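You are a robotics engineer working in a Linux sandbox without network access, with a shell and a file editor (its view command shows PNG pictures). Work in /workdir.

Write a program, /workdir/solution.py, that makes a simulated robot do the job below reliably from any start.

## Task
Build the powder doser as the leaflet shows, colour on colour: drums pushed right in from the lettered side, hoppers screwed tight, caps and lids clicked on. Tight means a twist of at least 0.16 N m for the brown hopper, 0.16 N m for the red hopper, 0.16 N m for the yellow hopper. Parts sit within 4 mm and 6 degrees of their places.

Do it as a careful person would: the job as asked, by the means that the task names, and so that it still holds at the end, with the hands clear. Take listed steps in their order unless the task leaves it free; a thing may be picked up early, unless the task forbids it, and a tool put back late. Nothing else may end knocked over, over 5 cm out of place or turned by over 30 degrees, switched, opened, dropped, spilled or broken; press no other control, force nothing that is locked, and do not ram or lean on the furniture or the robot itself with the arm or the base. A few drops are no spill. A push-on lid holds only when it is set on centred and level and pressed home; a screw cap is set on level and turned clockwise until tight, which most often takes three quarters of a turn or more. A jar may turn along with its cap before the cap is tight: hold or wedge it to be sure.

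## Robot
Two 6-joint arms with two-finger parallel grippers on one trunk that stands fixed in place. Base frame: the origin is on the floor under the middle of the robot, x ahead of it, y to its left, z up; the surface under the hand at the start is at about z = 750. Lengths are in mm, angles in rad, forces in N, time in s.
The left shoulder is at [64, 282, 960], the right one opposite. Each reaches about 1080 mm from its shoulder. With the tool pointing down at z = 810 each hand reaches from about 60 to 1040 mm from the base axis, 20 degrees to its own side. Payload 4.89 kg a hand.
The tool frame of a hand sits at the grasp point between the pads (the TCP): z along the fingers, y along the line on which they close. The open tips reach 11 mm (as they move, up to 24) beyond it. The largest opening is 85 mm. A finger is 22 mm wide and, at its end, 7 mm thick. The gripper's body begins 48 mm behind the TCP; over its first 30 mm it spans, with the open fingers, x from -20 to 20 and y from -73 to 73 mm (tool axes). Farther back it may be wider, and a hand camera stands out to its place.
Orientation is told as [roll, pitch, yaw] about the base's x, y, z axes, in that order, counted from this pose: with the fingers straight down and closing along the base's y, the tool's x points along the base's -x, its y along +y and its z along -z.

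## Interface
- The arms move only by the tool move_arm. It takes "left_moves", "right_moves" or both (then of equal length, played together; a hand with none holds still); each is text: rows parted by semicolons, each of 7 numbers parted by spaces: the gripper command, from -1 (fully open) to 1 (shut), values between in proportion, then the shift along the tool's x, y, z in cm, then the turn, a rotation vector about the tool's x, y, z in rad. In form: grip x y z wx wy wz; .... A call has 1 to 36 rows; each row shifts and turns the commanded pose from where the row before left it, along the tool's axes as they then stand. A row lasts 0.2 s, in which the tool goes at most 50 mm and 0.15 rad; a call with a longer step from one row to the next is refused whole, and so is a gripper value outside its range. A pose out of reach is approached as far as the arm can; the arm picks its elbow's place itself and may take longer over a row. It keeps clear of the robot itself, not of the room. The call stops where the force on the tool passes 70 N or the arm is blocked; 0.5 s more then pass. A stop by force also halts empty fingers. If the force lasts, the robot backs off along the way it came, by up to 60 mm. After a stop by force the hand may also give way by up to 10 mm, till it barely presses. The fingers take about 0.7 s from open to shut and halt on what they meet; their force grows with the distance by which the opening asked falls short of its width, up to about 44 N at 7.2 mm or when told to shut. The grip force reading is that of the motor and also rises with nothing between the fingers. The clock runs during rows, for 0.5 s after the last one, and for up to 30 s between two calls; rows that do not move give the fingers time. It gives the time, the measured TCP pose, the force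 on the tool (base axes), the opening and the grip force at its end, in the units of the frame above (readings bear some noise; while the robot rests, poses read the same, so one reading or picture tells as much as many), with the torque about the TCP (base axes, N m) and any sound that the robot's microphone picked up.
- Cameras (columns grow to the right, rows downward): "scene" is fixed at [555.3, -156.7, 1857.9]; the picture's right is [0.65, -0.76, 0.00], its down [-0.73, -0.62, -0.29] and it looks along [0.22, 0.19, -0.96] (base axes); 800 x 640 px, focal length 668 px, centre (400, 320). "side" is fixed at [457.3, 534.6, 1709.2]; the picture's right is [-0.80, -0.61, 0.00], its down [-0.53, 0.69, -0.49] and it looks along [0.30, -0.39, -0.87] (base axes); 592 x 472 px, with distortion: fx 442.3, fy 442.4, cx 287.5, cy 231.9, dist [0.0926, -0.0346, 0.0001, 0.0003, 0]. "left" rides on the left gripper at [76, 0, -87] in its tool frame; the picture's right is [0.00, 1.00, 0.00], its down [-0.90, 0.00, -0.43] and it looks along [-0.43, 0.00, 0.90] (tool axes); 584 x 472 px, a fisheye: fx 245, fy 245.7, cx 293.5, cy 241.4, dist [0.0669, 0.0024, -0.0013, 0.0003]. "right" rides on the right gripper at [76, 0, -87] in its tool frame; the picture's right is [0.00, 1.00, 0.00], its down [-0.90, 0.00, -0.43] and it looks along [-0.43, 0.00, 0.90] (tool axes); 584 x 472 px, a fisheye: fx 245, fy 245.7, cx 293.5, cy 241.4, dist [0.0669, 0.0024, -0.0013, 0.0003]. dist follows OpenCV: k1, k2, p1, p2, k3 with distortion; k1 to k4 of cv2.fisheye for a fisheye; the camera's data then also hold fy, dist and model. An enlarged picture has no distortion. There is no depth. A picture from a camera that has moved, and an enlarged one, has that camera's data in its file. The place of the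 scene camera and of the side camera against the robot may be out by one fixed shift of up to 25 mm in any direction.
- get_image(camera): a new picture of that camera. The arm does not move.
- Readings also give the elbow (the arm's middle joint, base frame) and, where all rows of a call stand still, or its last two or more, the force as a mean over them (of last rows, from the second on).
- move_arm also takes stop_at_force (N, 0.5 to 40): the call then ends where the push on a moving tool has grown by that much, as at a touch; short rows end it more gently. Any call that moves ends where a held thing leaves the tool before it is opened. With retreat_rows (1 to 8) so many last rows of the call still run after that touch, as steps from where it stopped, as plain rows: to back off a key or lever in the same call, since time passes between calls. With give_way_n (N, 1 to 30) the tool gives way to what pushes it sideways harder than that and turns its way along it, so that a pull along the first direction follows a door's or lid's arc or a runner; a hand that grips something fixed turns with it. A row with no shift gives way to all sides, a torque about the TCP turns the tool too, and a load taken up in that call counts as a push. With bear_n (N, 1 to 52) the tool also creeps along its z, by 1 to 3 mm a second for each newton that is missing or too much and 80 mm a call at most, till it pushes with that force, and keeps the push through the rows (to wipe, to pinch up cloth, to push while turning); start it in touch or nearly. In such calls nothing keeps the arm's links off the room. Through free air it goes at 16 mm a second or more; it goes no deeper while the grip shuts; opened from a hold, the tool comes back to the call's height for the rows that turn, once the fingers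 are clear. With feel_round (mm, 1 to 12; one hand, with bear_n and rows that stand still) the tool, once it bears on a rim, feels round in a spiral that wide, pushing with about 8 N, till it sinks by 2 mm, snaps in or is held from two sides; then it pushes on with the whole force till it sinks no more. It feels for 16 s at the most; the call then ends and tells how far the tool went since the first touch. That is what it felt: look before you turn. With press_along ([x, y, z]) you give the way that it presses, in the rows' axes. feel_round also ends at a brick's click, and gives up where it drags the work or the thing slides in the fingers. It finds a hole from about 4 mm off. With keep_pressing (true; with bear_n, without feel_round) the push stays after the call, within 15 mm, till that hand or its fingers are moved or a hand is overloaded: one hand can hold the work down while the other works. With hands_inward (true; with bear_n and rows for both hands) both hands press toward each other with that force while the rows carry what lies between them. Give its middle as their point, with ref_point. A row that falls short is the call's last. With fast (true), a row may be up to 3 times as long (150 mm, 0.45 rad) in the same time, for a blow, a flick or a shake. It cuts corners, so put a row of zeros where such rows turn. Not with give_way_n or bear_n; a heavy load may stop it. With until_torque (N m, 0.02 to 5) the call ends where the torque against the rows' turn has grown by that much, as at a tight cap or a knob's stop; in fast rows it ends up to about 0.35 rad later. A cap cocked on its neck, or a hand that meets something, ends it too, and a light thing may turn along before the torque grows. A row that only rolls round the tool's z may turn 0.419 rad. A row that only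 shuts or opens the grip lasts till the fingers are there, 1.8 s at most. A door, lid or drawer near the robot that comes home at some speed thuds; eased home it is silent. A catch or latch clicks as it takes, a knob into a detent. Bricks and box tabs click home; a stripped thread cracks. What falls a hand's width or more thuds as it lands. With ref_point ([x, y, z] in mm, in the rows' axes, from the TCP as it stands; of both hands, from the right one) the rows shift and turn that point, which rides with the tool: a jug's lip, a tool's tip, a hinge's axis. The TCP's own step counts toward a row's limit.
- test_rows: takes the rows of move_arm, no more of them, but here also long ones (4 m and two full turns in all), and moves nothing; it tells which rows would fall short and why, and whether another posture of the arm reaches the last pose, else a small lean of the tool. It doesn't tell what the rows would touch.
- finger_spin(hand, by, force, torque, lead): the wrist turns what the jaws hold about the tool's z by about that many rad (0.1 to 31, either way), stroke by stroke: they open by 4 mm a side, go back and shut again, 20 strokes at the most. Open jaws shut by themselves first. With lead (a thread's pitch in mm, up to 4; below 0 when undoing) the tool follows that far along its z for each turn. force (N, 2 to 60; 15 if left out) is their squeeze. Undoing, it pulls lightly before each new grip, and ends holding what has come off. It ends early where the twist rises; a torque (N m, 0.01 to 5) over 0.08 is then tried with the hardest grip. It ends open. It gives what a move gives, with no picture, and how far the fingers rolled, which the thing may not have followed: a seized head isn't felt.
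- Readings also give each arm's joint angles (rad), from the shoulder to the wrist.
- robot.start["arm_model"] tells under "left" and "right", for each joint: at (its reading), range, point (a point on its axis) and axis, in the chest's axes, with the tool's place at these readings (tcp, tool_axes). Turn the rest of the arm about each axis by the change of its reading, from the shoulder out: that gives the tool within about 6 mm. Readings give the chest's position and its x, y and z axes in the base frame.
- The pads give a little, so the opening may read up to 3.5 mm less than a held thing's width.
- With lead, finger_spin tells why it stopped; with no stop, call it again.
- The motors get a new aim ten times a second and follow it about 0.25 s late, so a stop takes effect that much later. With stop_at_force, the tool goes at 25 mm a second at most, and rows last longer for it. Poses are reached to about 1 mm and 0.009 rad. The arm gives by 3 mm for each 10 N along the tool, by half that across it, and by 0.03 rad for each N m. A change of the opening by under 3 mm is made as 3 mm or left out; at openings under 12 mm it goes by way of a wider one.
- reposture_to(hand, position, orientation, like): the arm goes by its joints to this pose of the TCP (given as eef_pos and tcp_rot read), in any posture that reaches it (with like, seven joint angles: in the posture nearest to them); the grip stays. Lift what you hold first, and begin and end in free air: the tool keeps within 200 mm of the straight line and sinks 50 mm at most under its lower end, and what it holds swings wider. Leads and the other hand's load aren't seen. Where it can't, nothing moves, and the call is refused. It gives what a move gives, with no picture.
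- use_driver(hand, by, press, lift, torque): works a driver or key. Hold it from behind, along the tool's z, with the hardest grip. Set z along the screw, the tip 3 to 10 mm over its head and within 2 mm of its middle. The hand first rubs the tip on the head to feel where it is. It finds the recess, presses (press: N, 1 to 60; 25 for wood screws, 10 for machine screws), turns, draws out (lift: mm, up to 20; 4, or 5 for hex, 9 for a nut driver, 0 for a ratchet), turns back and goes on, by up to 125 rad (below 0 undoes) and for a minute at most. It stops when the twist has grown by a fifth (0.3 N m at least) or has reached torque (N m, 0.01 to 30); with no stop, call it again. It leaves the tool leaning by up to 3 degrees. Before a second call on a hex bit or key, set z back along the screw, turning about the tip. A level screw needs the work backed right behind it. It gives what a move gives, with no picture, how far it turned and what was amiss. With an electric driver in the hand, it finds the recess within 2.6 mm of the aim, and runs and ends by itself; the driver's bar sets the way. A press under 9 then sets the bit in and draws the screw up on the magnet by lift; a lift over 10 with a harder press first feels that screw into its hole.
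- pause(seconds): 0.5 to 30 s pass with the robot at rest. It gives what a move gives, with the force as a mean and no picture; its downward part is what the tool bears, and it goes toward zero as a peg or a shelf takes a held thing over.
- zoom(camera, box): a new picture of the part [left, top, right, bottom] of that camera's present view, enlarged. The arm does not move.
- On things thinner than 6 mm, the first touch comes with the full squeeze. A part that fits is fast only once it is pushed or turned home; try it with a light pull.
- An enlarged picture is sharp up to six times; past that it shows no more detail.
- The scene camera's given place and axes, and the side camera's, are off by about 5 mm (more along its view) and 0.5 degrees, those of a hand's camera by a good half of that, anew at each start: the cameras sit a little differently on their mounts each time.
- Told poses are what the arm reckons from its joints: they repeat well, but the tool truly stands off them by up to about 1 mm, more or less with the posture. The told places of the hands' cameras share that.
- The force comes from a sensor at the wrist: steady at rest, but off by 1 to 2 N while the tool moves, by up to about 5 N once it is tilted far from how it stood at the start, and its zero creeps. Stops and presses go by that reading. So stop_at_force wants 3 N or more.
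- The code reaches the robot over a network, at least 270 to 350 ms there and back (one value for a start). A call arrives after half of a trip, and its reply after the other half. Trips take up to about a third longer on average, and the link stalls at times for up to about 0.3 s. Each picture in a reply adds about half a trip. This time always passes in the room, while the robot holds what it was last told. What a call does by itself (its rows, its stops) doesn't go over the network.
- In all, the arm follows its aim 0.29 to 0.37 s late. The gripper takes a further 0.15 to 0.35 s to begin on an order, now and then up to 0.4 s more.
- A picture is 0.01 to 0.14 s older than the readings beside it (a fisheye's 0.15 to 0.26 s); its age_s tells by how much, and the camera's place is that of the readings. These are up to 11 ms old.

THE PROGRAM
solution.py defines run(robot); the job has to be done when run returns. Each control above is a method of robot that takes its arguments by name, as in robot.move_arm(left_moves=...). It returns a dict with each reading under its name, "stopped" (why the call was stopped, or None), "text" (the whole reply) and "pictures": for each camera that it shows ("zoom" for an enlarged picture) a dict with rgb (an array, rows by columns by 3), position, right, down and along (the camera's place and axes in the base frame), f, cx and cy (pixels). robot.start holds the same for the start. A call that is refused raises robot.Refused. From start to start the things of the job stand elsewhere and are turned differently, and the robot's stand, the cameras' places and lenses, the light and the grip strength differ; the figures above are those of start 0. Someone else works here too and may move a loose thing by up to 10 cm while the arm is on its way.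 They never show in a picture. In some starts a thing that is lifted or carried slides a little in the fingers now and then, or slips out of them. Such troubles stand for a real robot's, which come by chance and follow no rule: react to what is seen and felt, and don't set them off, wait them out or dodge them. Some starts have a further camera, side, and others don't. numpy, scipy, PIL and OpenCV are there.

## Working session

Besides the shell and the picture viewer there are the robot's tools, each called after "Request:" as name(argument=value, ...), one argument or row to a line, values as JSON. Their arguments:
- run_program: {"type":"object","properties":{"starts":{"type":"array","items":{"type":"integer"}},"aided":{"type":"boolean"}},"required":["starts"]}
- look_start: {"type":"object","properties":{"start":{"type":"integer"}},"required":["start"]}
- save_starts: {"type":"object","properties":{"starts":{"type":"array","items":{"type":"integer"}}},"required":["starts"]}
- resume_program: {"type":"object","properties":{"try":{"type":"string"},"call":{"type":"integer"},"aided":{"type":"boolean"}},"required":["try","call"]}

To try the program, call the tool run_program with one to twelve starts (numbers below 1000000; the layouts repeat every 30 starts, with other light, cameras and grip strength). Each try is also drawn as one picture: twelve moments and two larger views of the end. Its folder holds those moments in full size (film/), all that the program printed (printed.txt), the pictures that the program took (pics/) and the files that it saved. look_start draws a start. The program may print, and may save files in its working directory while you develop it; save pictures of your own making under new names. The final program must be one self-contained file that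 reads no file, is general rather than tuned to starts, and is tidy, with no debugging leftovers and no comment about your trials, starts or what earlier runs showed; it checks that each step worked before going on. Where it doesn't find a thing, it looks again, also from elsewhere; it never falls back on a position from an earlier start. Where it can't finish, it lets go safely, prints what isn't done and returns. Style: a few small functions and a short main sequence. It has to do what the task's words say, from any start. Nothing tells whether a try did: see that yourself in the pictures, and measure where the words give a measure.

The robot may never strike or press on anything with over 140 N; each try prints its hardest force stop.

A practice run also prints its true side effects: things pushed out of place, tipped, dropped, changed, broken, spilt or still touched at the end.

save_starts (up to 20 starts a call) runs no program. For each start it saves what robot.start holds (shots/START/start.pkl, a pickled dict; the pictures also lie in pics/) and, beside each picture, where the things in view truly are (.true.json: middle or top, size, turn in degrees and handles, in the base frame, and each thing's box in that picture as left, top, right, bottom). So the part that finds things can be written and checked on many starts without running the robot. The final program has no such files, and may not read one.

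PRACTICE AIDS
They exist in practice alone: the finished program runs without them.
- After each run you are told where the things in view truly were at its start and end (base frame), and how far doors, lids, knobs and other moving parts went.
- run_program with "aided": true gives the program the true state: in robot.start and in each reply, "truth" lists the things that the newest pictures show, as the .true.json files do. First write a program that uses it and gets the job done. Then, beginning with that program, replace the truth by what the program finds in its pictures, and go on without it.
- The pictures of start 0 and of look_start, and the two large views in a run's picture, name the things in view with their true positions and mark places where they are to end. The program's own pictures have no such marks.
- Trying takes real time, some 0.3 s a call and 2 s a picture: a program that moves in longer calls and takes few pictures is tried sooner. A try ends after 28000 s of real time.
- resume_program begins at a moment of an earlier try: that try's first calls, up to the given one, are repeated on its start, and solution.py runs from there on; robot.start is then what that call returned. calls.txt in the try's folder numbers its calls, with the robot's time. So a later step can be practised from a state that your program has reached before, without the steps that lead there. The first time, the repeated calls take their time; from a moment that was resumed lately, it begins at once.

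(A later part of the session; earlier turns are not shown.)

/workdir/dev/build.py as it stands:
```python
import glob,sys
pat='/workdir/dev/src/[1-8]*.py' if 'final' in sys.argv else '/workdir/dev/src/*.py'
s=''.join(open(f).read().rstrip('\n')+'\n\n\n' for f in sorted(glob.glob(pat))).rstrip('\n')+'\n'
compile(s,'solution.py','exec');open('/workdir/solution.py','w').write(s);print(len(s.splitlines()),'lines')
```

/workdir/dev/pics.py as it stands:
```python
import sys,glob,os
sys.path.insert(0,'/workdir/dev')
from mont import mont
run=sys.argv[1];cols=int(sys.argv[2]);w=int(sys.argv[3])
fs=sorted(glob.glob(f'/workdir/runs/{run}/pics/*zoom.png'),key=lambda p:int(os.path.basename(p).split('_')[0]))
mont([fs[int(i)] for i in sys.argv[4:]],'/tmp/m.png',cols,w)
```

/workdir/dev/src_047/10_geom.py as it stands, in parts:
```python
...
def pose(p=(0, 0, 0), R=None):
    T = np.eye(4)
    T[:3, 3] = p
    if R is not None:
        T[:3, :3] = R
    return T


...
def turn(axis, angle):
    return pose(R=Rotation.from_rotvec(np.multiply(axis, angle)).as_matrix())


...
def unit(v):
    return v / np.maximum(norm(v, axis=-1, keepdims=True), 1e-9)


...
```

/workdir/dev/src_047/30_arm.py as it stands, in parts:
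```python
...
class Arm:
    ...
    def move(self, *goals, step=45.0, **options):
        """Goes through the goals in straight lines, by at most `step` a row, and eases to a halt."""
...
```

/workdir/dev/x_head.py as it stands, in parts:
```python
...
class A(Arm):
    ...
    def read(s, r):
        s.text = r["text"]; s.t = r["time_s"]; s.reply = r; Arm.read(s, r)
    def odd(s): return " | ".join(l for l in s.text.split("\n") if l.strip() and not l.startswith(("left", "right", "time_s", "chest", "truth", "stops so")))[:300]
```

View /tmp/m.png

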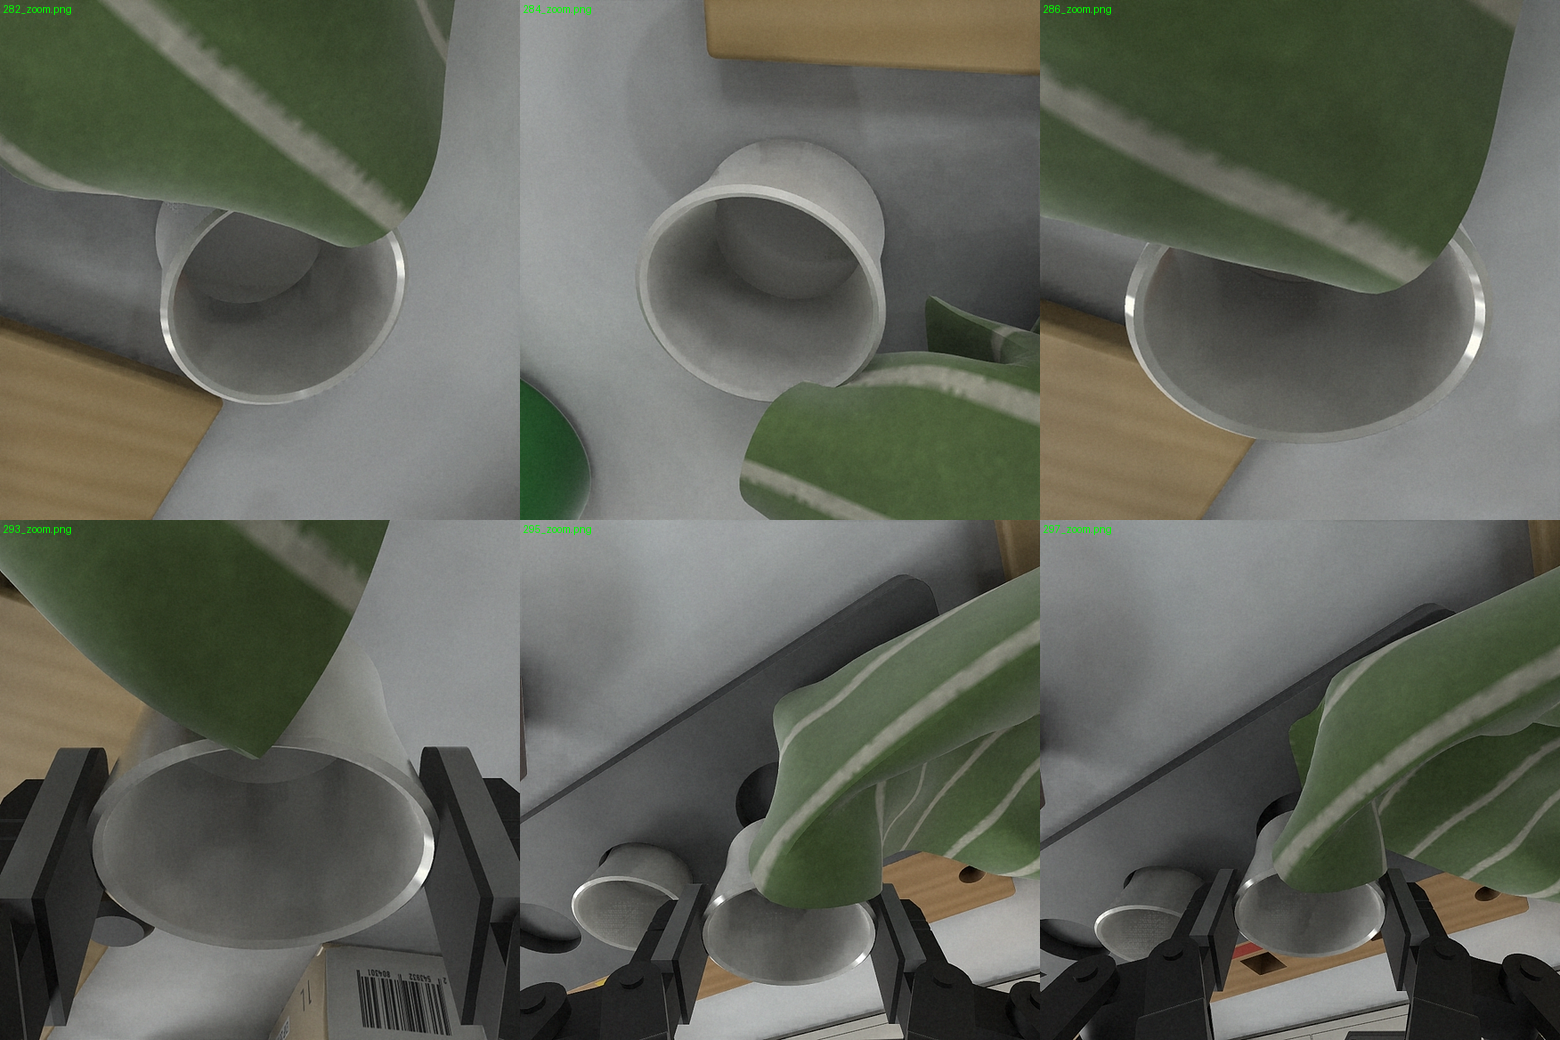

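```bash
cd /workdir; cat dev/src/55_bench.py
```

```text
# ---------------------------------------------------------------- getting about

CLEAR = 50.0  # how far the hand stands off before and after a touch
WORST = 25.0


class Bench:
    """The table with the kit on it, and the two arms that work there."""

    def __init__(self, robot):
        self.arms = left, right = Arm(robot, "left"), Arm(robot, "right")
        left.other, right.other = right, left
        self.parts, self.refusal = kit(), robot.Refused
        self.plinth, self.bridge = (part for part in self.parts if part.kind in (PLINTH, BRIDGE))
        self.ground, self.bare = np.full(Relief.SHAPE, TABLE, np.float32), np.zeros(Relief.SHAPE, bool)
        self.area = np.array([(420.0, -660.0), (1160.0, 660.0)])  # where on the table parts may lie
        self.origin = None  # where the plinth was first seen
        self.shunned = []  # tool poses at which the hand met something
        self.troubles = 0  # mishaps since the hands were last free
        self.refusals = 0  # times that no safe way was found since a part was last set in

    def others(self, *parts):
        return [part for part in self.parts if part.pose is not None and part not in parts]

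    def heights(self, *without):
        """The heights of the parts that lie about or are built in."""
        hulls = [part.hull for part in self.others(*without, *(arm.load for arm in self.arms))]
        return Relief.of(np.vstack([np.zeros(3), *hulls]))

    def relief(self, *without):
        """The heights of everything; while they leave no way, thin streaks are taken for false matches."""
        ground = cv2.morphologyEx(self.ground, cv2.MORPH_OPEN, np.ones((7, 7))) if self.refusals else self.ground
        return Relief(np.maximum(ground, self.heights(*without).heights))

    def arm_near(self, point):
        return self.arms[int(point[1] < 0)]

    def guests(self, part):
        return [guest for guest in self.parts if guest.host is part and guest.built]

    def put(self, part, T):
        """Notes a part's pose; what is built on it goes along."""
        for guest in self.guests(part):
            self.put(guest, T @ inv(part.pose) @ guest.pose)
        part.pose = T

    def easiest(self, cost):
        """The index of the least cost.  Where that stays too high, a tighter way is tried, by touch."""
        if np.min(cost) > WORST * (1 + (self.refusals > 1)):
            self.refusals += 1
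            raise Mishap("there is no safe way to get at it")
        return np.unravel_index(np.argmin(cost), np.shape(cost))


def links_depth(posture, relief):
    return relief.depth(posture.links - posture.radii[:, None] * Z, 40)


def effort(bench, arm, tools, widths, relief, clear=CLEAR):
    """How unwelcome it is to bring the hand to each of these poses and away again (inf: impossible)."""
    efforts, steep = np.full(tools.shape[:-2], np.inf), lean(tools) < 1.15
    tools, widths = tools[steep], np.broadcast_to(widths, steep.shape)[steep]
    postures = arm.posture(np.array([tools, tools @ shift(z=-clear), shift(z=0.8 * clear) @ tools]))
    cost = (postures.strain + np.maximum(links_depth(postures, relief), 0) / 5).max(0)
    cost += lean(tools) ** 2 + (np.maximum(-arm.side * tools[:, 1, 3], 0) / 250) ** 2
    for shunned in bench.shunned:
        cost += 2.0 * (norm((tools - shunned)[:, :3] @ [[60, 0], [0, 0], [0, 60], [1, 1]], axis=(1, 2)) < 40)
    cost[cost > 8] = np.inf
    for width in np.unique(widths):
        points = np.vstack([hand_points(float(width)), hand_points(float(width))[::3] - 30 * Z])
        open_ = np.flatnonzero(np.isfinite(cost) & (widths == width))
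        for batch in np.array_split(open_, len(open_) // 150 + 1):
            cost[batch] += relief.risk(apply(tools[batch], points))
    efforts[steep] = cost
    return efforts


def route_cost(arm, route, points, relief):
    way = [arm.between(a, b, spaced(0, 1, 30 / max(stride(a, b), 1))) for a, b in zip(route, route[1:])]
    weights = np.concatenate([np.full(len(w), stride(a, b) / len(w)) for w, a, b in zip(way, route, route[1:])])
    way = np.vstack(way)
    posture, swept = arm.posture(way), apply(way, points)
    depths = relief.depth(swept, 20) + 20, 10 * (relief.depth(swept, 4) + 3), 5 * links_depth(posture, relief)
    return weights @ (1 + np.minimum(posture.strain, 1000) + np.maximum(depths, 0).sum(0) / 2)


def travel(bench, arm, goal):
    """Takes the hand and its load to a goal, over and round what stands in the way."""
    if not arm.other.staying and stride(arm.other.pose, arm.other.rest) > 30 and goal is not arm.rest:
        travel(bench, arm.other, arm.other.rest)
    relief, points = bench.relief(), hand_points(float(round(max(arm.gap, arm.opening))))[::2]
    if arm.load:
        load = apply(inv(arm.grip), arm.load.solid.hull[::7])
        points = np.vstack([points, load, load + 35 * Z] if arm.load.doubted else [points, load])
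    ends = arm.pose, goal
    routes = [[arm.pose, *(shift(min(near - T[0, 3], 0), 0, max(high - T[2, 3], 0)) @ T for T in ends), goal]
              for near, high in product((2000, 860, 740, 600), (0, 900, 950, 1000, 1060, 1130))]
    route = min(routes, key=lambda route: route_cost(arm, route, points, relief))
    corners = [T for T, after in zip(route[1:], route[2:]) if min(stride(T, after), stride(T, arm.pose)) > 1]
    arm.go(*corners, goal, step=20 if any(part.doubted and part.built for part in bench.parts) else 45)


# ---------------------------------------------------------------- finding the parts

AIMS = np.array([aimed(yaw, *tilt) for yaw in around(12)
                 for tilt in [(0, 0), *product((0.3, 0.6, 0.85), (-1.4, -0.7, 0, 0.7, 1.4))]])
SURE, FAIR, POOR = 0.52, 0.42, 0.33  # degrees of trust
# Stations of the hand (x, y, z, forward lean): over the whole table, and close together before its tall back row.
OVERVIEW = [(x, y, 1050, forward) for row, (x, forward) in enumerate(((560, 0), (690, 0), (800, 0.15), (900, 0.45)))
            for y in (525, 375, 225, 75)[::(-1) ** row]]
SKYLINE = [(x, y - stagger, z, forward) for y in range(525, 100, -100)
           for x, stagger, z, forward in ((830, 0, 1100, 0.4), (900, 50, 1050, 0.45), (800, 50, 1050, 0.3))]


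def window(arm, half, up):
    """Two points that span a square window of the hand camera's view."""
    return apply(arm.pose @ arm.camera.mount, 100 * np.array([(half, half - up, 1), (-half, -half - up, 1)]))


def facing(arm, aims, point, distance, ahead):
    """Tool poses that have a point in the camera's sight; `ahead` moves it toward the fingers' line."""
    mount = arm.camera.mount
    return pose(point) @ aims @ pose(-mount[:3, 3] - distance * unit(mount[:3, 2] + ahead * Z))


def withdraw(bench):
    for arm in bench.arms:
        arm.opening = WIDEST
        travel(bench, arm, arm.rest)
    return True


def tour(bench, stations, offset=0.0):
    """Pictures from these stations, each arm taking its own side of the table."""
    views = []
    withdraw(bench)
    for arm, (x, y, z, forward) in product(bench.arms, stations):
        tilt = np.array([forward, arm.side * max(y - 225, 0) / 1200])
        travel(bench, arm, shift(x - offset, arm.side * (y - offset), z) @ aimed(0, norm(tilt), heading(tilt)))
        views.append(arm.picture(window(arm, 0.58, 0.16), 0))
    return views


def adjust_camera(bench, arm, views):
    """Calibrates an arm's camera on the plinth."""
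    plinth = bench.plinth
    views = [v for v in views if v.camera is arm.camera and v.sees(plinth.hull).mean() > 0.3]
    for yaw in (0, 1.4, 0.7, -0.7, -1.4):
        aims = np.array([aimed(yaw, tilt, -0.4 * arm.side) for tilt in np.arange(0.35 * (abs(yaw) == 0.7), 1, 0.1)])
        tools = facing(arm, aims, plinth.middle + 60 * arm.side * Y, 240, 1)
        tool = tools[np.argmin(np.maximum(arm.posture(tools).strain, 0.6))]
        travel(bench, arm, tool)
        views.append(arm.picture(window(arm, 0.42, 0.2), 0))
    plinth.pose = calibrate(arm.camera, plinth.solid, plinth.pose, views)
    arm.go(shift(-60, 0, 100) @ arm.pose, arm.rest)


def unexplained(bench, part, T):
    """Whether a sighting of a part lies clear of the other parts."""
    hull, middle = apply(T, part.solid.hull), apply(T, part.solid.middle)
    buried = bench.heights(part).grown(4)[Relief.cells(hull)] > hull[:, 2] - 1
    return buried.mean() < 0.2 and all(norm(other.middle - middle) > 20 for other in bench.others(part))


def survey(bench):
    """Finds all parts, and charts what else stands on the table."""
    for offset in (0, 40):
        views = tour(bench, OVERVIEW, offset)
        for arm in bench.arms:
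            arm.camera.balance([view for view in views if view.camera is arm.camera])
        found = sightings(PLINTH, bench.plinth.paint, views, bench.area, 1)
        if found and found[0][0] > 0.2:
            break
    else:
        raise Mishap("the plinth is not to be seen")
    guesses = [laid_flat(found[0][1]) @ shift(y=y) for y in sorted(STATIONS.values(), key=abs)]
    bench.plinth.pose, _ = best_fit(PLINTH.solid, guesses, views, reaches=(8, 5, 3, 2), stiffness=FLAT)
    bench.origin = bench.plinth.middle
    bench.area[0, 0] = max(bench.area[0, 0], bench.origin[0] - 345)
    for arm in bench.arms:
        adjust_camera(bench, arm, views)
    views = [view.behind([]) for view in views]
    for kind in (BRIDGE, POST, CUP, HOUSING, HOPPER, LID, DRUM, CAP):
        for paint in dict.fromkeys(part.paint for part in bench.parts if part.kind is kind):
            alike = sorted((p for p in bench.parts if (p.kind, p.paint) == (kind, paint)), key=lambda p: p.station)
            found = sightings(kind, paint, views, bench.area, len(alike), partial(unexplained, bench, alike[0]))
            for part, T in zip(alike, sorted((T for _, T in found[:len(alike)]), key=lambda T: T[1, 3])):
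                part.pose = T
    views = [view.behind([]) for view in views]
    bench.ground, bench.bare = chart(views, tour(bench, SKYLINE), bench.others())
    return True


def look(bench, arm, point, radius, earlier):
    """A picture of a ball of space, from a side that the earlier ones have not shown."""
    relief, distance = bench.relief(), 170 + 0.9 * radius
    tools = facing(arm, AIMS, point, distance, 0.3)
    rays = unit((tools @ arm.camera.mount)[:, :3, 3] - point)
    sight = point + rays[:, None] * np.linspace(min(radius, 60), distance, 20)[:, None]
    cost = effort(bench, arm, tools, WIDEST, relief, 10) + 4 * (angle_between(rays, Z) - 0.55) ** 2
    cost += np.clip(relief.depth(sight, 4) / 10, 0, 3) + 0.1 * abs(arm.posture(tools).roll - arm.posture(arm.pose).roll)
    cost += sum(3 * np.exp(-(angle_between(rays, view.eye - point) / 0.6) ** 2) for view in earlier)
    arm.opening = WIDEST
    travel(bench, arm, tools[bench.easiest(cost)])
    return arm.picture(point + radius * Solid.OUTLOOKS)


def screened(bench, part, view):
    """The view, knowing of the other parts that may hide some of this one."""
    sight = np.linspace(part.middle, view.eye, 12)
    return view.behind([(other.solid, other.pose) for other in bench.others(part)
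                        if norm(sight - other.middle, axis=1).min() < other.solid.radius + part.solid.radius])


def refit(bench, part, views):
    """Corrects the pose of a part that has stayed where it was; false if the views do not bear that out."""
    guess = levelled(part.pose, part.solid.middle) if part.home else part.pose
    guess = guess if part.host else laid_flat(guess)
    if part.built and len(support(part.solid, guess, views)) < 70:
        return True
    swayed = [shift(x) @ guess for x in (-3.5, 3.5) if part.built and part.host]
    resting = springs((0.1, 0.1, 10), (300, 300, 1 + part.built * (part.solid.radius / 40) ** 4))
    T, _ = best_fit(part.solid, [guess, *swayed], views, reaches=(4, 2.5, 1.5, 1, 0.7), stiffness=resting)
    part.doubted = trust(part, T, views) < POOR or stride(T, guess) > 12
    if not part.doubted:
        part.pose = T
    return not part.doubted


def glance(bench, arm, part, spot):
    """Takes a last look at a part round one spot of it, from where the hand stands."""
    hull = part.hull[norm(part.hull - spot, axis=1) < 110]
    if not refit(bench, part, [screened(bench, part, arm.picture(hull))]):
        raise Mishap(f"the {part} is not where it was")


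def bore_contrast(T, views):
    """How much a housing's bore, if it were there, stands out from the face round it; nan if that face is unseen."""
    y, z = grid(range(-16, 17, 2), range(-14, 15, 2)).T
    points = apply(T, np.c_[np.full(len(y), -21.8), y, z + 17])
    terms, found = np.c_[np.hypot(y, z) < 10.5, y ** 0, y, z, y * y, z * z, y * z], []
    for view in views:
        seen = view.sees(points)
        if seen.mean() > 0.8 and angle_between(points.mean(0) - view.eye, T[:3, 0]) < 1.45:
            shades = np.log(view.colours(points).sum(1) + 0.05)
            found.append(np.linalg.lstsq(terms[seen], shades[seen], rcond=None)[0][0])
    return abs(np.mean(found)) if found else np.nan


def likeliest_twin(bench, part, T, views):
    """The twin of a pose that the views speak for, and whether they tell it from the others."""
    if part.kind is not HOUSING:
        rivals = [T @ twin for twin in part.kind.twins if norm(rotvec(twin)) > 0.8]
        merits = [merit(part.solid, part.paint, U, views) for U in [T] + rivals]
        return T, merits[0] > 1.03 * max(merits[1:], default=0)
    twins = sorted((T @ twin for twin in part.kind.twins), key=lambda U: stride(U, part.pose))
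    if bench.guests(part):
        return twins[0], True
    contrasts = np.nan_to_num([bore_contrast(U, views) for U in twins], nan=0.09)
    return twins[contrasts.argmax()], contrasts.max() > 0.12 or np.sort(contrasts)[-2] < 0.06


def examine(bench, part):
    """Looks closely at the place where a part is thought to be; gives the trust in the best pose there, and that."""
    arm, views = bench.arm_near(part.middle), []
    while len(views) < 4:
        views.append(look(bench, arm, part.middle, part.solid.radius + part.built * part.kind.proud, views))
        if len(views) < 2:
            continue
        if part.built and part.host:
            refit(bench, part.host, [screened(bench, part.host, view) for view in views])
        seen = [screened(bench, part, view) for view in views]
        T, _ = best_fit(part.solid, [part.pose, *part.berths], seen)
        if part.built and trust(part, T, seen) > SURE and (part.done or part.kind is not HOUSING):
            break
        _, T = (polish if part.built else reconsider)(part.kind, part.paint, T, seen)
        T, plain = likeliest_twin(bench, part, T, seen)
        if trust(part, T, seen) < POOR or plain:
            break
    return trust(part, T, seen), T


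def search(bench, part):
    """Places where a missing part may be: first round where it was, then all over the table."""
    find = partial(sightings, part.kind, part.paint, plausible=partial(unexplained, bench, part))
    if part.pose is not None:
        point, views = np.r_[part.middle[:2], PLAN_HEIGHT], []
        for _ in range(4):
            views.append(look(bench, bench.arm_near(point), point, 140 + part.solid.radius / 3, views))
        yield find(views, np.clip(point[:2] + [[-145], [145]], *bench.area), 2)
    yield find(tour(bench, OVERVIEW, 40), bench.area, 3)


def hunt(bench, part, score, best):
    """Looks for a place that suits a part better than the best so far; gives the trust in the winner, and that."""
    before = part.pose
    for places in search(bench, part):
        for guess in [T for rating, T in places[:3] if rating > 0.1]:
            part.pose = guess
            try:
                rival, T = examine(bench, part)
            finally:
                part.pose = before
            if rival > max(score, FAIR):
                score, best = rival, T
            if score > SURE:
                break
        if score > (SURE if part.doubted or part.tries < TRIES else FAIR):
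            break
    return score, best


def locate(bench, part):
    """Finds out just where a part is."""
    score, T = (0, None) if part.pose is None else examine(bench, part)
    if score < (FAIR if part.built else SURE):
        score, T = hunt(bench, part, score, T)
    part.doubted = score < POOR
    if part.doubted:
        raise Mishap(f"the {part} is not to be seen")
    if part.host and part.built and not part.at(T).entered:
        if bench.guests(part):
            part.doubted = True
            raise Mishap(f"the {part} has come loose under other parts")
        part.built = part.done = False
    bench.put(part, T)
    if not (part.built and part.host):
        under = Relief.of(part.hull).grown(8) > 0
        bench.ground[under] = np.minimum(bench.ground[under], max(part.hull[:, 2].min(), TABLE))
    return True


def relocate(bench, part):
    """Finds a part anew, beginning with the plinth and going up through its hosts."""
    if part.host:
        relocate(bench, part.host)
    locate(bench, part)
```

```bash
cd /workdir; ls dev; grep -l "class A" dev/*.py; sed -n 240,256p runs/047_start124/calls.txt | cut -c1-200; cat dev/src/10_geom.py; cat dev/src/90_dev.py
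```

```text
base.py
build.py
cal.py
cands.py
dv.py
fixes.pkl
found
mock.py
models0.py
mont.py
off.py
pics.py
rechart.py
rz.py
s_slid.py
scene.py
solution_043.py
src
src_033
src_034
src_039
src_041
src_042
src_043
src_045
src_046
src_047
sub.py
t_bore.py
t_cap.py
t_drop.py
t_find.py
t_hand.py
t_hem.py
t_hop.py
t_mask.py
t_stats.py
t_stereo.py
v_chart.py
v_charts.py
v_rec.py
x_dense.py
x_drag.py
x_drum.py
x_feel.py
x_head.py
x_nap.py
dev/base.py
dev/solution_043.py
dev/x_feel.py
dev/x_head.py
240 495.3 s zoom
241 499.2 s move_arm
242 499.5 s zoom
243 504.9 s move_arm
244 505.2 s zoom
245 512.5 s move_arm
246 512.8 s zoom
247 514.1 s move_arm
248 517.5 s move_arm
249 520.0 s move_arm
250 522.3 s move_arm
251 524.6 s move_arm
252 524.9 s zoom
253 529.9 s move_arm
254 530.2 s zoom
255 533.2 s move_arm
256 533.5 s zoom
"""Builds the powder doser.

Every part has a solid model.  The hand cameras find the parts by fitting these models to
pictures, a planner picks grasps (setting a part down on the way where it has to be turned),
and each joint is made by feel and then checked by sight.  Lengths in mm, angles in rad.
"""
from copy import copy
from dataclasses import dataclass
from functools import cache, cached_property, partial
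from itertools import product

import cv2
import numpy as np
from scipy.spatial import cKDTree
from scipy.spatial.transform import Rotation

# ---------------------------------------------------------------- poses

X, Y, Z = np.eye(3)
DOWN = np.diag([-1.0, 1.0, -1.0])
inv = np.linalg.inv
norm = np.linalg.norm


def pose(p=(0, 0, 0), R=None):
    T = np.eye(4)
    T[:3, 3] = p
    if R is not None:
        T[:3, :3] = R
    return T


def shift(x=0.0, y=0.0, z=0.0):
    return pose((x, y, z))


def turn(axis, angle):
    return pose(R=Rotation.from_rotvec(np.multiply(axis, angle)).as_matrix())


def apply(T, points):
    return points @ np.swapaxes(T[..., :3, :3], -1, -2) + (T[:3, 3] if T.ndim == 2 else T[..., None, :3, 3])


def unit(v):
    return v / np.maximum(norm(v, axis=-1, keepdims=True), 1e-9)


def rotvec(R):
    return Rotation.from_matrix(R[..., :3, :3]).as_rotvec()


def angle_between(a, b):
    return np.arccos(np.clip(np.sum(unit(a) * unit(b), -1), -1, 1))


def stride(a, b):
    """How far apart two poses are; 0.01 rad counts as a millimetre."""
    return max(norm((a - b)[:3, 3]), 100 * norm(rotvec(inv(a) @ b)))


def swing(a, b):
    """The least turn that takes direction a to direction b."""
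    return turn(unit(np.cross(a, b)), angle_between(a, b))


def levelled(T, point):
    """The pose tipped about one of its points till its z is upright."""
    middle = pose(apply(T, point))
    return middle @ swing(T[:3, 2], Z) @ inv(middle) @ T


def heading(v):
    return np.arctan2(v[..., 1], v[..., 0])


def grid(*axes):
    return np.stack(np.meshgrid(*axes, indexing="ij"), -1).reshape(-1, len(axes)).astype(float)


def spaced(low, high, step):
    """Midpoints of equal pieces of an interval, each at most `step` long."""
    n = max(1, int(np.ceil(abs(high - low) / step)))
    return low + (high - low) * (np.arange(n) + 0.5) / n


def around(n):
    return np.arange(n) * 2 * np.pi / n


import sys, time, pickle, traceback
np.set_printoptions(suppress=True, linewidth=200, precision=2)
cv2.setNumThreads(1)
_F = open("log.txt", "w", buffering=1); _P = open("fits.pkl", "wb"); _S = dict(t=0, pic=0, calls=0, truth=[], t0=time.time())
def LOG(*a): _F.write("%6.0f c%d p%d " % (_S["t"], _S["calls"], _S["pic"]) + " ".join(map(str, a)) + "\n")
def _show(T): return "%s %s" % (T[:3, 3].round(1), np.degrees(Rotation.from_matrix(T[:3, :3]).as_euler("xyz")).round(1))
def _err(part, T=None):
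    m = apply(part.pose if T is None else T, part.solid.middle)
    c = [m - t["centre"] for t in _S["truth"] if part.kind.name in t["name"] and (part.paint not in STATIONS or part.paint in t["name"])]
    return "true-err %s" % min(c, key=norm).round(1) if c else ""
def _dump(tag, part, T, views):
    pickle.dump((tag, part.kind.name, part.paint, T, [(v.index, v.camera.fix, v.camera.cast, v.camera.told, v.gap, [([k.name for k in (PLINTH, BRIDGE, POST, CUP, CAP, HOUSING, DRUM, HOPPER, LID) if k.solid is s][0], U) for s, U in v.screens]) for v in views]), _P); _P.flush()
class _Spy:
    def __init__(s, robot): s.r, s.start, s.Refused = robot, robot.start, robot.Refused
    def __getattr__(s, name):
        def call(**k):
            rep = getattr(s.r, name)(**k); _S["calls"] += 1; _S["t"] = rep.get("time_s", _S["t"])
            if name == "zoom": _S["pic"] += 1; _S["truth"] = rep.get("truth", [])
            else:
                odd = [l for l in rep["text"].split("\n") if not l.startswith(("left_", "right_", "time_s", "chest", "stopped", "truth")) and l.strip() and "joints allow" not in l and "stops so far" not in l and "commanded pose now lies" not in l]
                if (rep["stopped"] and "as was asked" not in rep["stopped"]) or odd: LOG("    ", name, {a: b for a, b in k.items() if "moves" not in a}, rep["stopped"], " | ".join(odd)[:330])
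            return rep
        return call
def _wrap(name, after=None, before=None, owner=None):
    f = getattr(owner, name) if owner else globals()[name]
    def g(*a, **k):
        if before: before(*a, **k)
        r = f(*a, **k)
        if after: after(r, *a, **k)
        return r
    g.__name__ = name
    setattr(owner, name, g) if owner else globals().__setitem__(name, g)
def _tag(v, arm, *a): v.index, v.gap = _S["pic"] - 1, arm.gap
_wrap("picture", _tag, owner=Arm)
_wrap("trust", lambda r, p, T, v: _S.update(rate=r, views=v, T=T))
_wrap("best_fit", lambda r, *a, **k: _S.update(best=r))
_wrap("lift", lambda r, b, a: LOG("  lifted", (a.pose - _S["from"])[:3, 3].round(0)), lambda b, a: _S.update({"from": a.pose}))
_wrap("easiest", None, lambda b, c: (sys._getframe(2).f_code.co_name != "look" or np.min(c) > 4) and LOG("  cost", sys._getframe(2).f_code.co_name, "%.1f" % np.min(c)), owner=Bench)
_wrap("examine", lambda r, b, p: (LOG("  examine", p, "r%.2f" % r[0], "n%d" % len(_S["views"]), _show(r[1]), "moved %.1f" % stride(r[1], p.pose), _err(p, r[1])), _dump("examine", p, r[1], _S["views"])))
_wrap("locate", lambda r, b, p: p.built and p.host and LOG("  seat", p, "out/aside/angle", np.array(p.errors()) * [1, 1, 57.3], "fast", p.fast))
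_wrap("refit", lambda r, b, p, v: (LOG("  refit", p, r, "r%.2f n%d" % (_S["rate"], len(support(p.solid, p.pose, v))), "moved", (_S["T"] - _S["old"])[:3, 3].round(1), "%.1f" % np.degrees(norm(rotvec(inv(_S["old"]) @ _S["T"]))), _err(p, _S["T"])), _dump("refit", p, _S["T"], v)), lambda b, p, v: _S.update(old=p.pose, T=p.pose, rate=-1))
_wrap("weigh_up", lambda r, a, v: (LOG("  in hand", a.load, "r%.2f" % _S["best"][1], "DOUBT" * a.load.doubted, "slid", (apply(inv(a.grip), a.load.solid.middle) - apply(inv(_S["old"]), a.load.solid.middle)).round(1), np.degrees(rotvec(inv(a.grip) @ _S["old"])).round(1), _err(a.load)), _dump("hand", a.load, _S["best"][0], [v])), lambda a, v: _S.update(old=a.grip))
_wrap("clasp", lambda r, b, a, p, w: LOG("  clasp", a.name, p, "gap %.1f/%.1f" % (a.gap, w), "lean %.2f" % lean(a.pose), a.pose[:3, 3].round(1), "F", a.force))
_wrap("feel", lambda r, a, goal, *x, **k: (r or sys._getframe(2).f_code.co_name != "reach_for") and LOG("  feel", sys._getframe(2).f_code.co_name, r, "short", (a.pose - goal)[:3, 3].round(1), "F", a.force, "lean %.2f" % lean(a.pose), np.array(a.load.errors()) * [1, 1, 57.3] if a.load and sys._getframe(2).f_code.co_name == "join" else ""), owner=Arm)
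_wrap("settle", lambda r, a, goal: stride(a.pose, goal) > 1.5 and LOG("  unsettled", sys._getframe(2).f_code.co_name, _show(inv(goal) @ a.pose)), owner=Arm)
_wrap("wriggle", lambda r, a, w: LOG("  wriggle", np.array(a.load.errors()) * [1, 1, 57.3]), owner=Arm)
for _n in ("press", "screw", "pinch", "poke"):
    _wrap(_n, lambda r, b, a, p, n=_n: LOG("  did", n, a.name, p, p.fast, np.array(p.errors()).round(2)))
_wrap("outlook", lambda r, b, a, T: LOG("  outlook", (r - T)[:3, 3], "lean %.2f" % lean(T)))
_wrap("drag", None, lambda b, p, d: LOG("DRAG", p, d))
_wrap("set_down", None, lambda b, a, s=None, q=None: LOG("  set down", a.load, s))
_wrap("sightings", lambda r, k, p, *a, **o: LOG("  sight", k.name, p, " ".join("%.2f@%s" % (x, apply(T, k.solid.middle).round().astype(int)) for x, T in r)))
def _surveyed(r, b):
    LOG("fix", *[_show(a.camera.fix) for a in b.arms]); np.savez_compressed("chart.npz", ground=b.ground, bare=b.bare)
    pickle.dump([(p.kind.name, p.paint, p.pose) for p in b.parts], open("parts.pkl", "wb"))
_wrap("survey", _surveyed)
_attempt = attempt
class _TimeUp(Exception): pass
def attempt(bench, step, *a):
    LOG("STEP", step.__name__, *a[:1], getattr(a[0], "station", "") if a else "", "wall %.0f cpu %.0f" % (time.time() - _S["t0"], time.process_time()))
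    if _S["t"] > 3700 and step is not withdraw: LOG("TIME UP"); return False
    def guarded(*x):
        try: return step(*x)
        except (Mishap, bench.refusal) as e: LOG("MISHAP", e); raise
        except Exception: LOG("BUG", traceback.format_exc()); raise Mishap("bug")
    return _attempt(bench, guarded, *a)
_free_hands = free_hands
def free_hands(bench):
    try: return _free_hands(bench)
    except (Mishap, bench.refusal) as e: LOG("MISHAP freeing", e); raise
    except Exception: LOG("BUG", traceback.format_exc()); raise Mishap("bug")
_run = run
def run(robot):
    _run(_Spy(robot)); import resource; LOG("END wall %.0f cpu %.0f mem %d" % (time.time() - _S["t0"], time.process_time(), resource.getrusage(0).ru_maxrss / 1000))
```

```bash
cd /workdir; cat dev/x_head.py; cat dev/mont.py; python - <<'E'
import json,glob
print(open('runs/047_start124/pics/286_zoom.json').read()[:900])
E
ls runs/047_start124/pics | head; grep -n "CUP" dev/src/25_parts.py dev/src/20_solids.py
```

```text
np.set_printoptions(suppress=True, linewidth=200, precision=2)
class A(Arm):
    def __init__(s, robot, name, opening=0):
        s.robot, s.name, s.side = robot, name, 1 if name == "left" else -1
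        s.load = None; s.opening = opening; s.snaps = 0
        s.read(robot.pause(seconds=0.5))
    def read(s, r):
        s.text = r["text"]; s.t = r["time_s"]; s.reply = r; Arm.read(s, r)
    def odd(s): return " | ".join(l for l in s.text.split("\n") if l.strip() and not l.startswith(("left", "right", "time_s", "chest", "truth", "stops so")))[:300]
import sys
from PIL import Image, ImageDraw
import os
def mont(files,out,cols=3,w=584):
    ims=[Image.open(f).convert('RGB') for f in files]
    h=int(w*ims[0].height/ims[0].width)
    rows=(len(ims)+cols-1)//cols
    W=Image.new('RGB',(cols*w,rows*h))
    for i,im in enumerate(ims):
        im=im.resize((w,h),Image.LANCZOS);ImageDraw.Draw(im).text((3,3),os.path.basename(files[i]),fill=(0,255,0))
        W.paste(im,((i%cols)*w,(i//cols)*h))
    W.save(out)
if __name__=='__main__': mont(sys.argv[3:],'/tmp/m.png',int(sys.argv[1]),int(sys.argv[2]))
{"position": [922.5, 629.7, 901.8], "right": [0.898, 0.4398, 0.0126], "down": [0.3301, -0.6924, 0.6415], "along": [0.2909, -0.5719, -0.767], "f": 1222.8, "cx": 297.3, "cy": 299.3, "age_s": 0.196}
000_left.json
000_left.png
000_right.json
000_right.png
000_scene.json
000_scene.png
000_side.json
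000_side.png
005_zoom.json
005_zoom.png
dev/src/25_parts.py:99:CUP = Kind(
dev/src/25_parts.py:237:    return [plinth, *(Part(CUP, "white", plinth, (0, STATIONS[colour], 6)) for colour in colours),
```

```bash
cd /workdir; cat > dev/x_nap2.py <<'E'
def run(robot):
    a = A(robot, "left", 0)
    def snap(tag):
        robot.zoom(camera="left", box=[132, 70, 452, 390]); robot.zoom(camera="scene", box=[170, 20, 350, 164]); print(tag, a.pose[:3, 3], a.gap, a.force, a.odd())
    start = a.pose
    to = unit(start[:3, 0] * [1, 1, 0]); rim = np.r_[start[:2, 3] + 26 * to[:2], 788]
    def at(up, tilt, away): return pose(rim + up * Z - away * to) @ turn(np.cross(Z, to), tilt) @ pose(-rim) @ start
    snap("start")
    for k in ((10, 0.25, 0), (35, 0.6, 0), (70, 1.0, 0), (70, 1.0, 25), (70, 1.0, 70)):
        a.move(at(*k), step=8); snap(k)
E
mk(){ cat dev/src/10_geom.py dev/src/30_arm.py dev/x_head.py $1 > solution.py; }; mk dev/x_nap2.py; python -c "import ast;ast.parse(open('/workdir/solution.py').read())"
```

```text
(no output)
```

Request:
resume_program(
  try="047_start124",
  call=249,
)

```text
start 124: the program ran to its end; ended at 538 s after 18 calls; force stops 0; side effects: doser cup red is still touched; picture: runs/048_start124/film.png
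truly, at the start (base frame, mm): doser plinth middle [845.0, 50.0, 758.0], turned -90.0 degrees; doser bridge middle [963.0, 52.0, 758.0], turned -89.0 degrees; beech upright middle [955.0, 265.0, 813.0], turned -90.0 degrees; beech upright middle [955.0, -165.0, 813.0], turned -90.0 degrees; portion cup middle [729.0, 182.0, 768.0], turned 24.0 degrees; brown valve housing middle [706.0, 53.0, 779.0], turned 129.0 degrees; dosing drum middle [778.0, 314.0, 772.0], turned -59.0 degrees; portion cup middle [974.0, 532.0, 768.0], turned 83.0 degrees; red valve housing middle [690.0, -129.0, 779.0], turned -124.0 degrees; dosing drum middle [766.0, -151.0, 772.0], turned -146.0 degrees; portion cup middle [665.0, -317.0, 768.0], turned 91.0 degrees; yellow valve housing middle [748.0, -436.0, 779.0], turned -22.0 degrees; dosing drum middle [755.0, -295.0, 776.0], turned -90.0 degrees; black locking cap middle [981.0, 397.0, 768.0], turned -123.0 degrees; black locking cap middle [1054.0, -240.0, 758.0], turned 125.0 degrees; brown hopper middle [870.0, 517.0, 780.0], turned 135.0 degrees
truly, at the end (base frame, mm): doser plinth middle [806.0, 50.0, 758.0], turned -90.0 degrees; doser bridge middle [889.0, 51.0, 758.0], turned -90.0 degrees; beech upright middle [955.0, 265.0, 813.0], turned -90.0 degrees; beech upright middle [955.0, -165.0, 813.0], turned -90.0 degrees; portion cup middle [807.0, 50.0, 774.0], turned 32.0 degrees; brown valve housing middle [706.0, 53.0, 779.0], turned 129.0 degrees; dosing drum middle [778.0, 314.0, 772.0], turned -59.0 degrees; portion cup middle [1006.0, 466.0, 872.0], turned 66.0 degrees; red valve housing middle [690.0, -129.0, 779.0], turned -124.0 degrees; dosing drum middle [766.0, -151.0, 772.0], turned -146.0 degrees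; portion cup middle [665.0, -317.0, 768.0], turned 91.0 degrees; yellow valve housing middle [748.0, -436.0, 779.0], turned -22.0 degrees; dosing drum middle [755.0, -295.0, 776.0], turned -90.0 degrees; black locking cap middle [981.0, 397.0, 768.0], turned -123.0 degrees; black locking cap middle [1054.0, -240.0, 758.0], turned 125.0 degrees; brown hopper middle [870.0, 517.0, 780.0], turned 135.0 degrees
start [972.4 533.9 789.9] 53.6 [ 0.7  0.5 -0.3] 
(10, 0.25, 0) [971.7 534.2 805.9] 53.6 [ 0.1  0.1 -1.1] 
(35, 0.6, 0) [970.5 539.2 839. ] 53.6 [ 0.1 -0.5  0.3] 
(70, 1.0, 0) [966.1 546.2 881.3] 53.6 [-0.3 -1.1  0.5] 
(70, 1.0, 25) [977.2 523.6 880.2] 53.6 [-0.3 -0.5  0.8] 
(70, 1.0, 70) [996.9 483.7 881.2] 53.6 [ 0.  -1.1  1.1]
```

```bash
cd /workdir; python dev/build.py final; ls runs/048_start124/pics | tail -26; python dev/pics.py 048_start124 4 420 -12 -11 -10 -9 -8 -7 -6 -5 -4 -3 -2 -1
```

```text
2100 lines
293_zoom.json
293_zoom.png
294_zoom.json
294_zoom.png
296_zoom.json
296_zoom.png
297_zoom.json
297_zoom.png
299_zoom.json
299_zoom.png
300_zoom.json
300_zoom.png
302_zoom.json
302_zoom.png
303_zoom.json
303_zoom.png
305_zoom.json
305_zoom.png
306_zoom.json
306_zoom.png
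308_zoom.json
308_zoom.png
309_zoom.json
309_zoom.png
```

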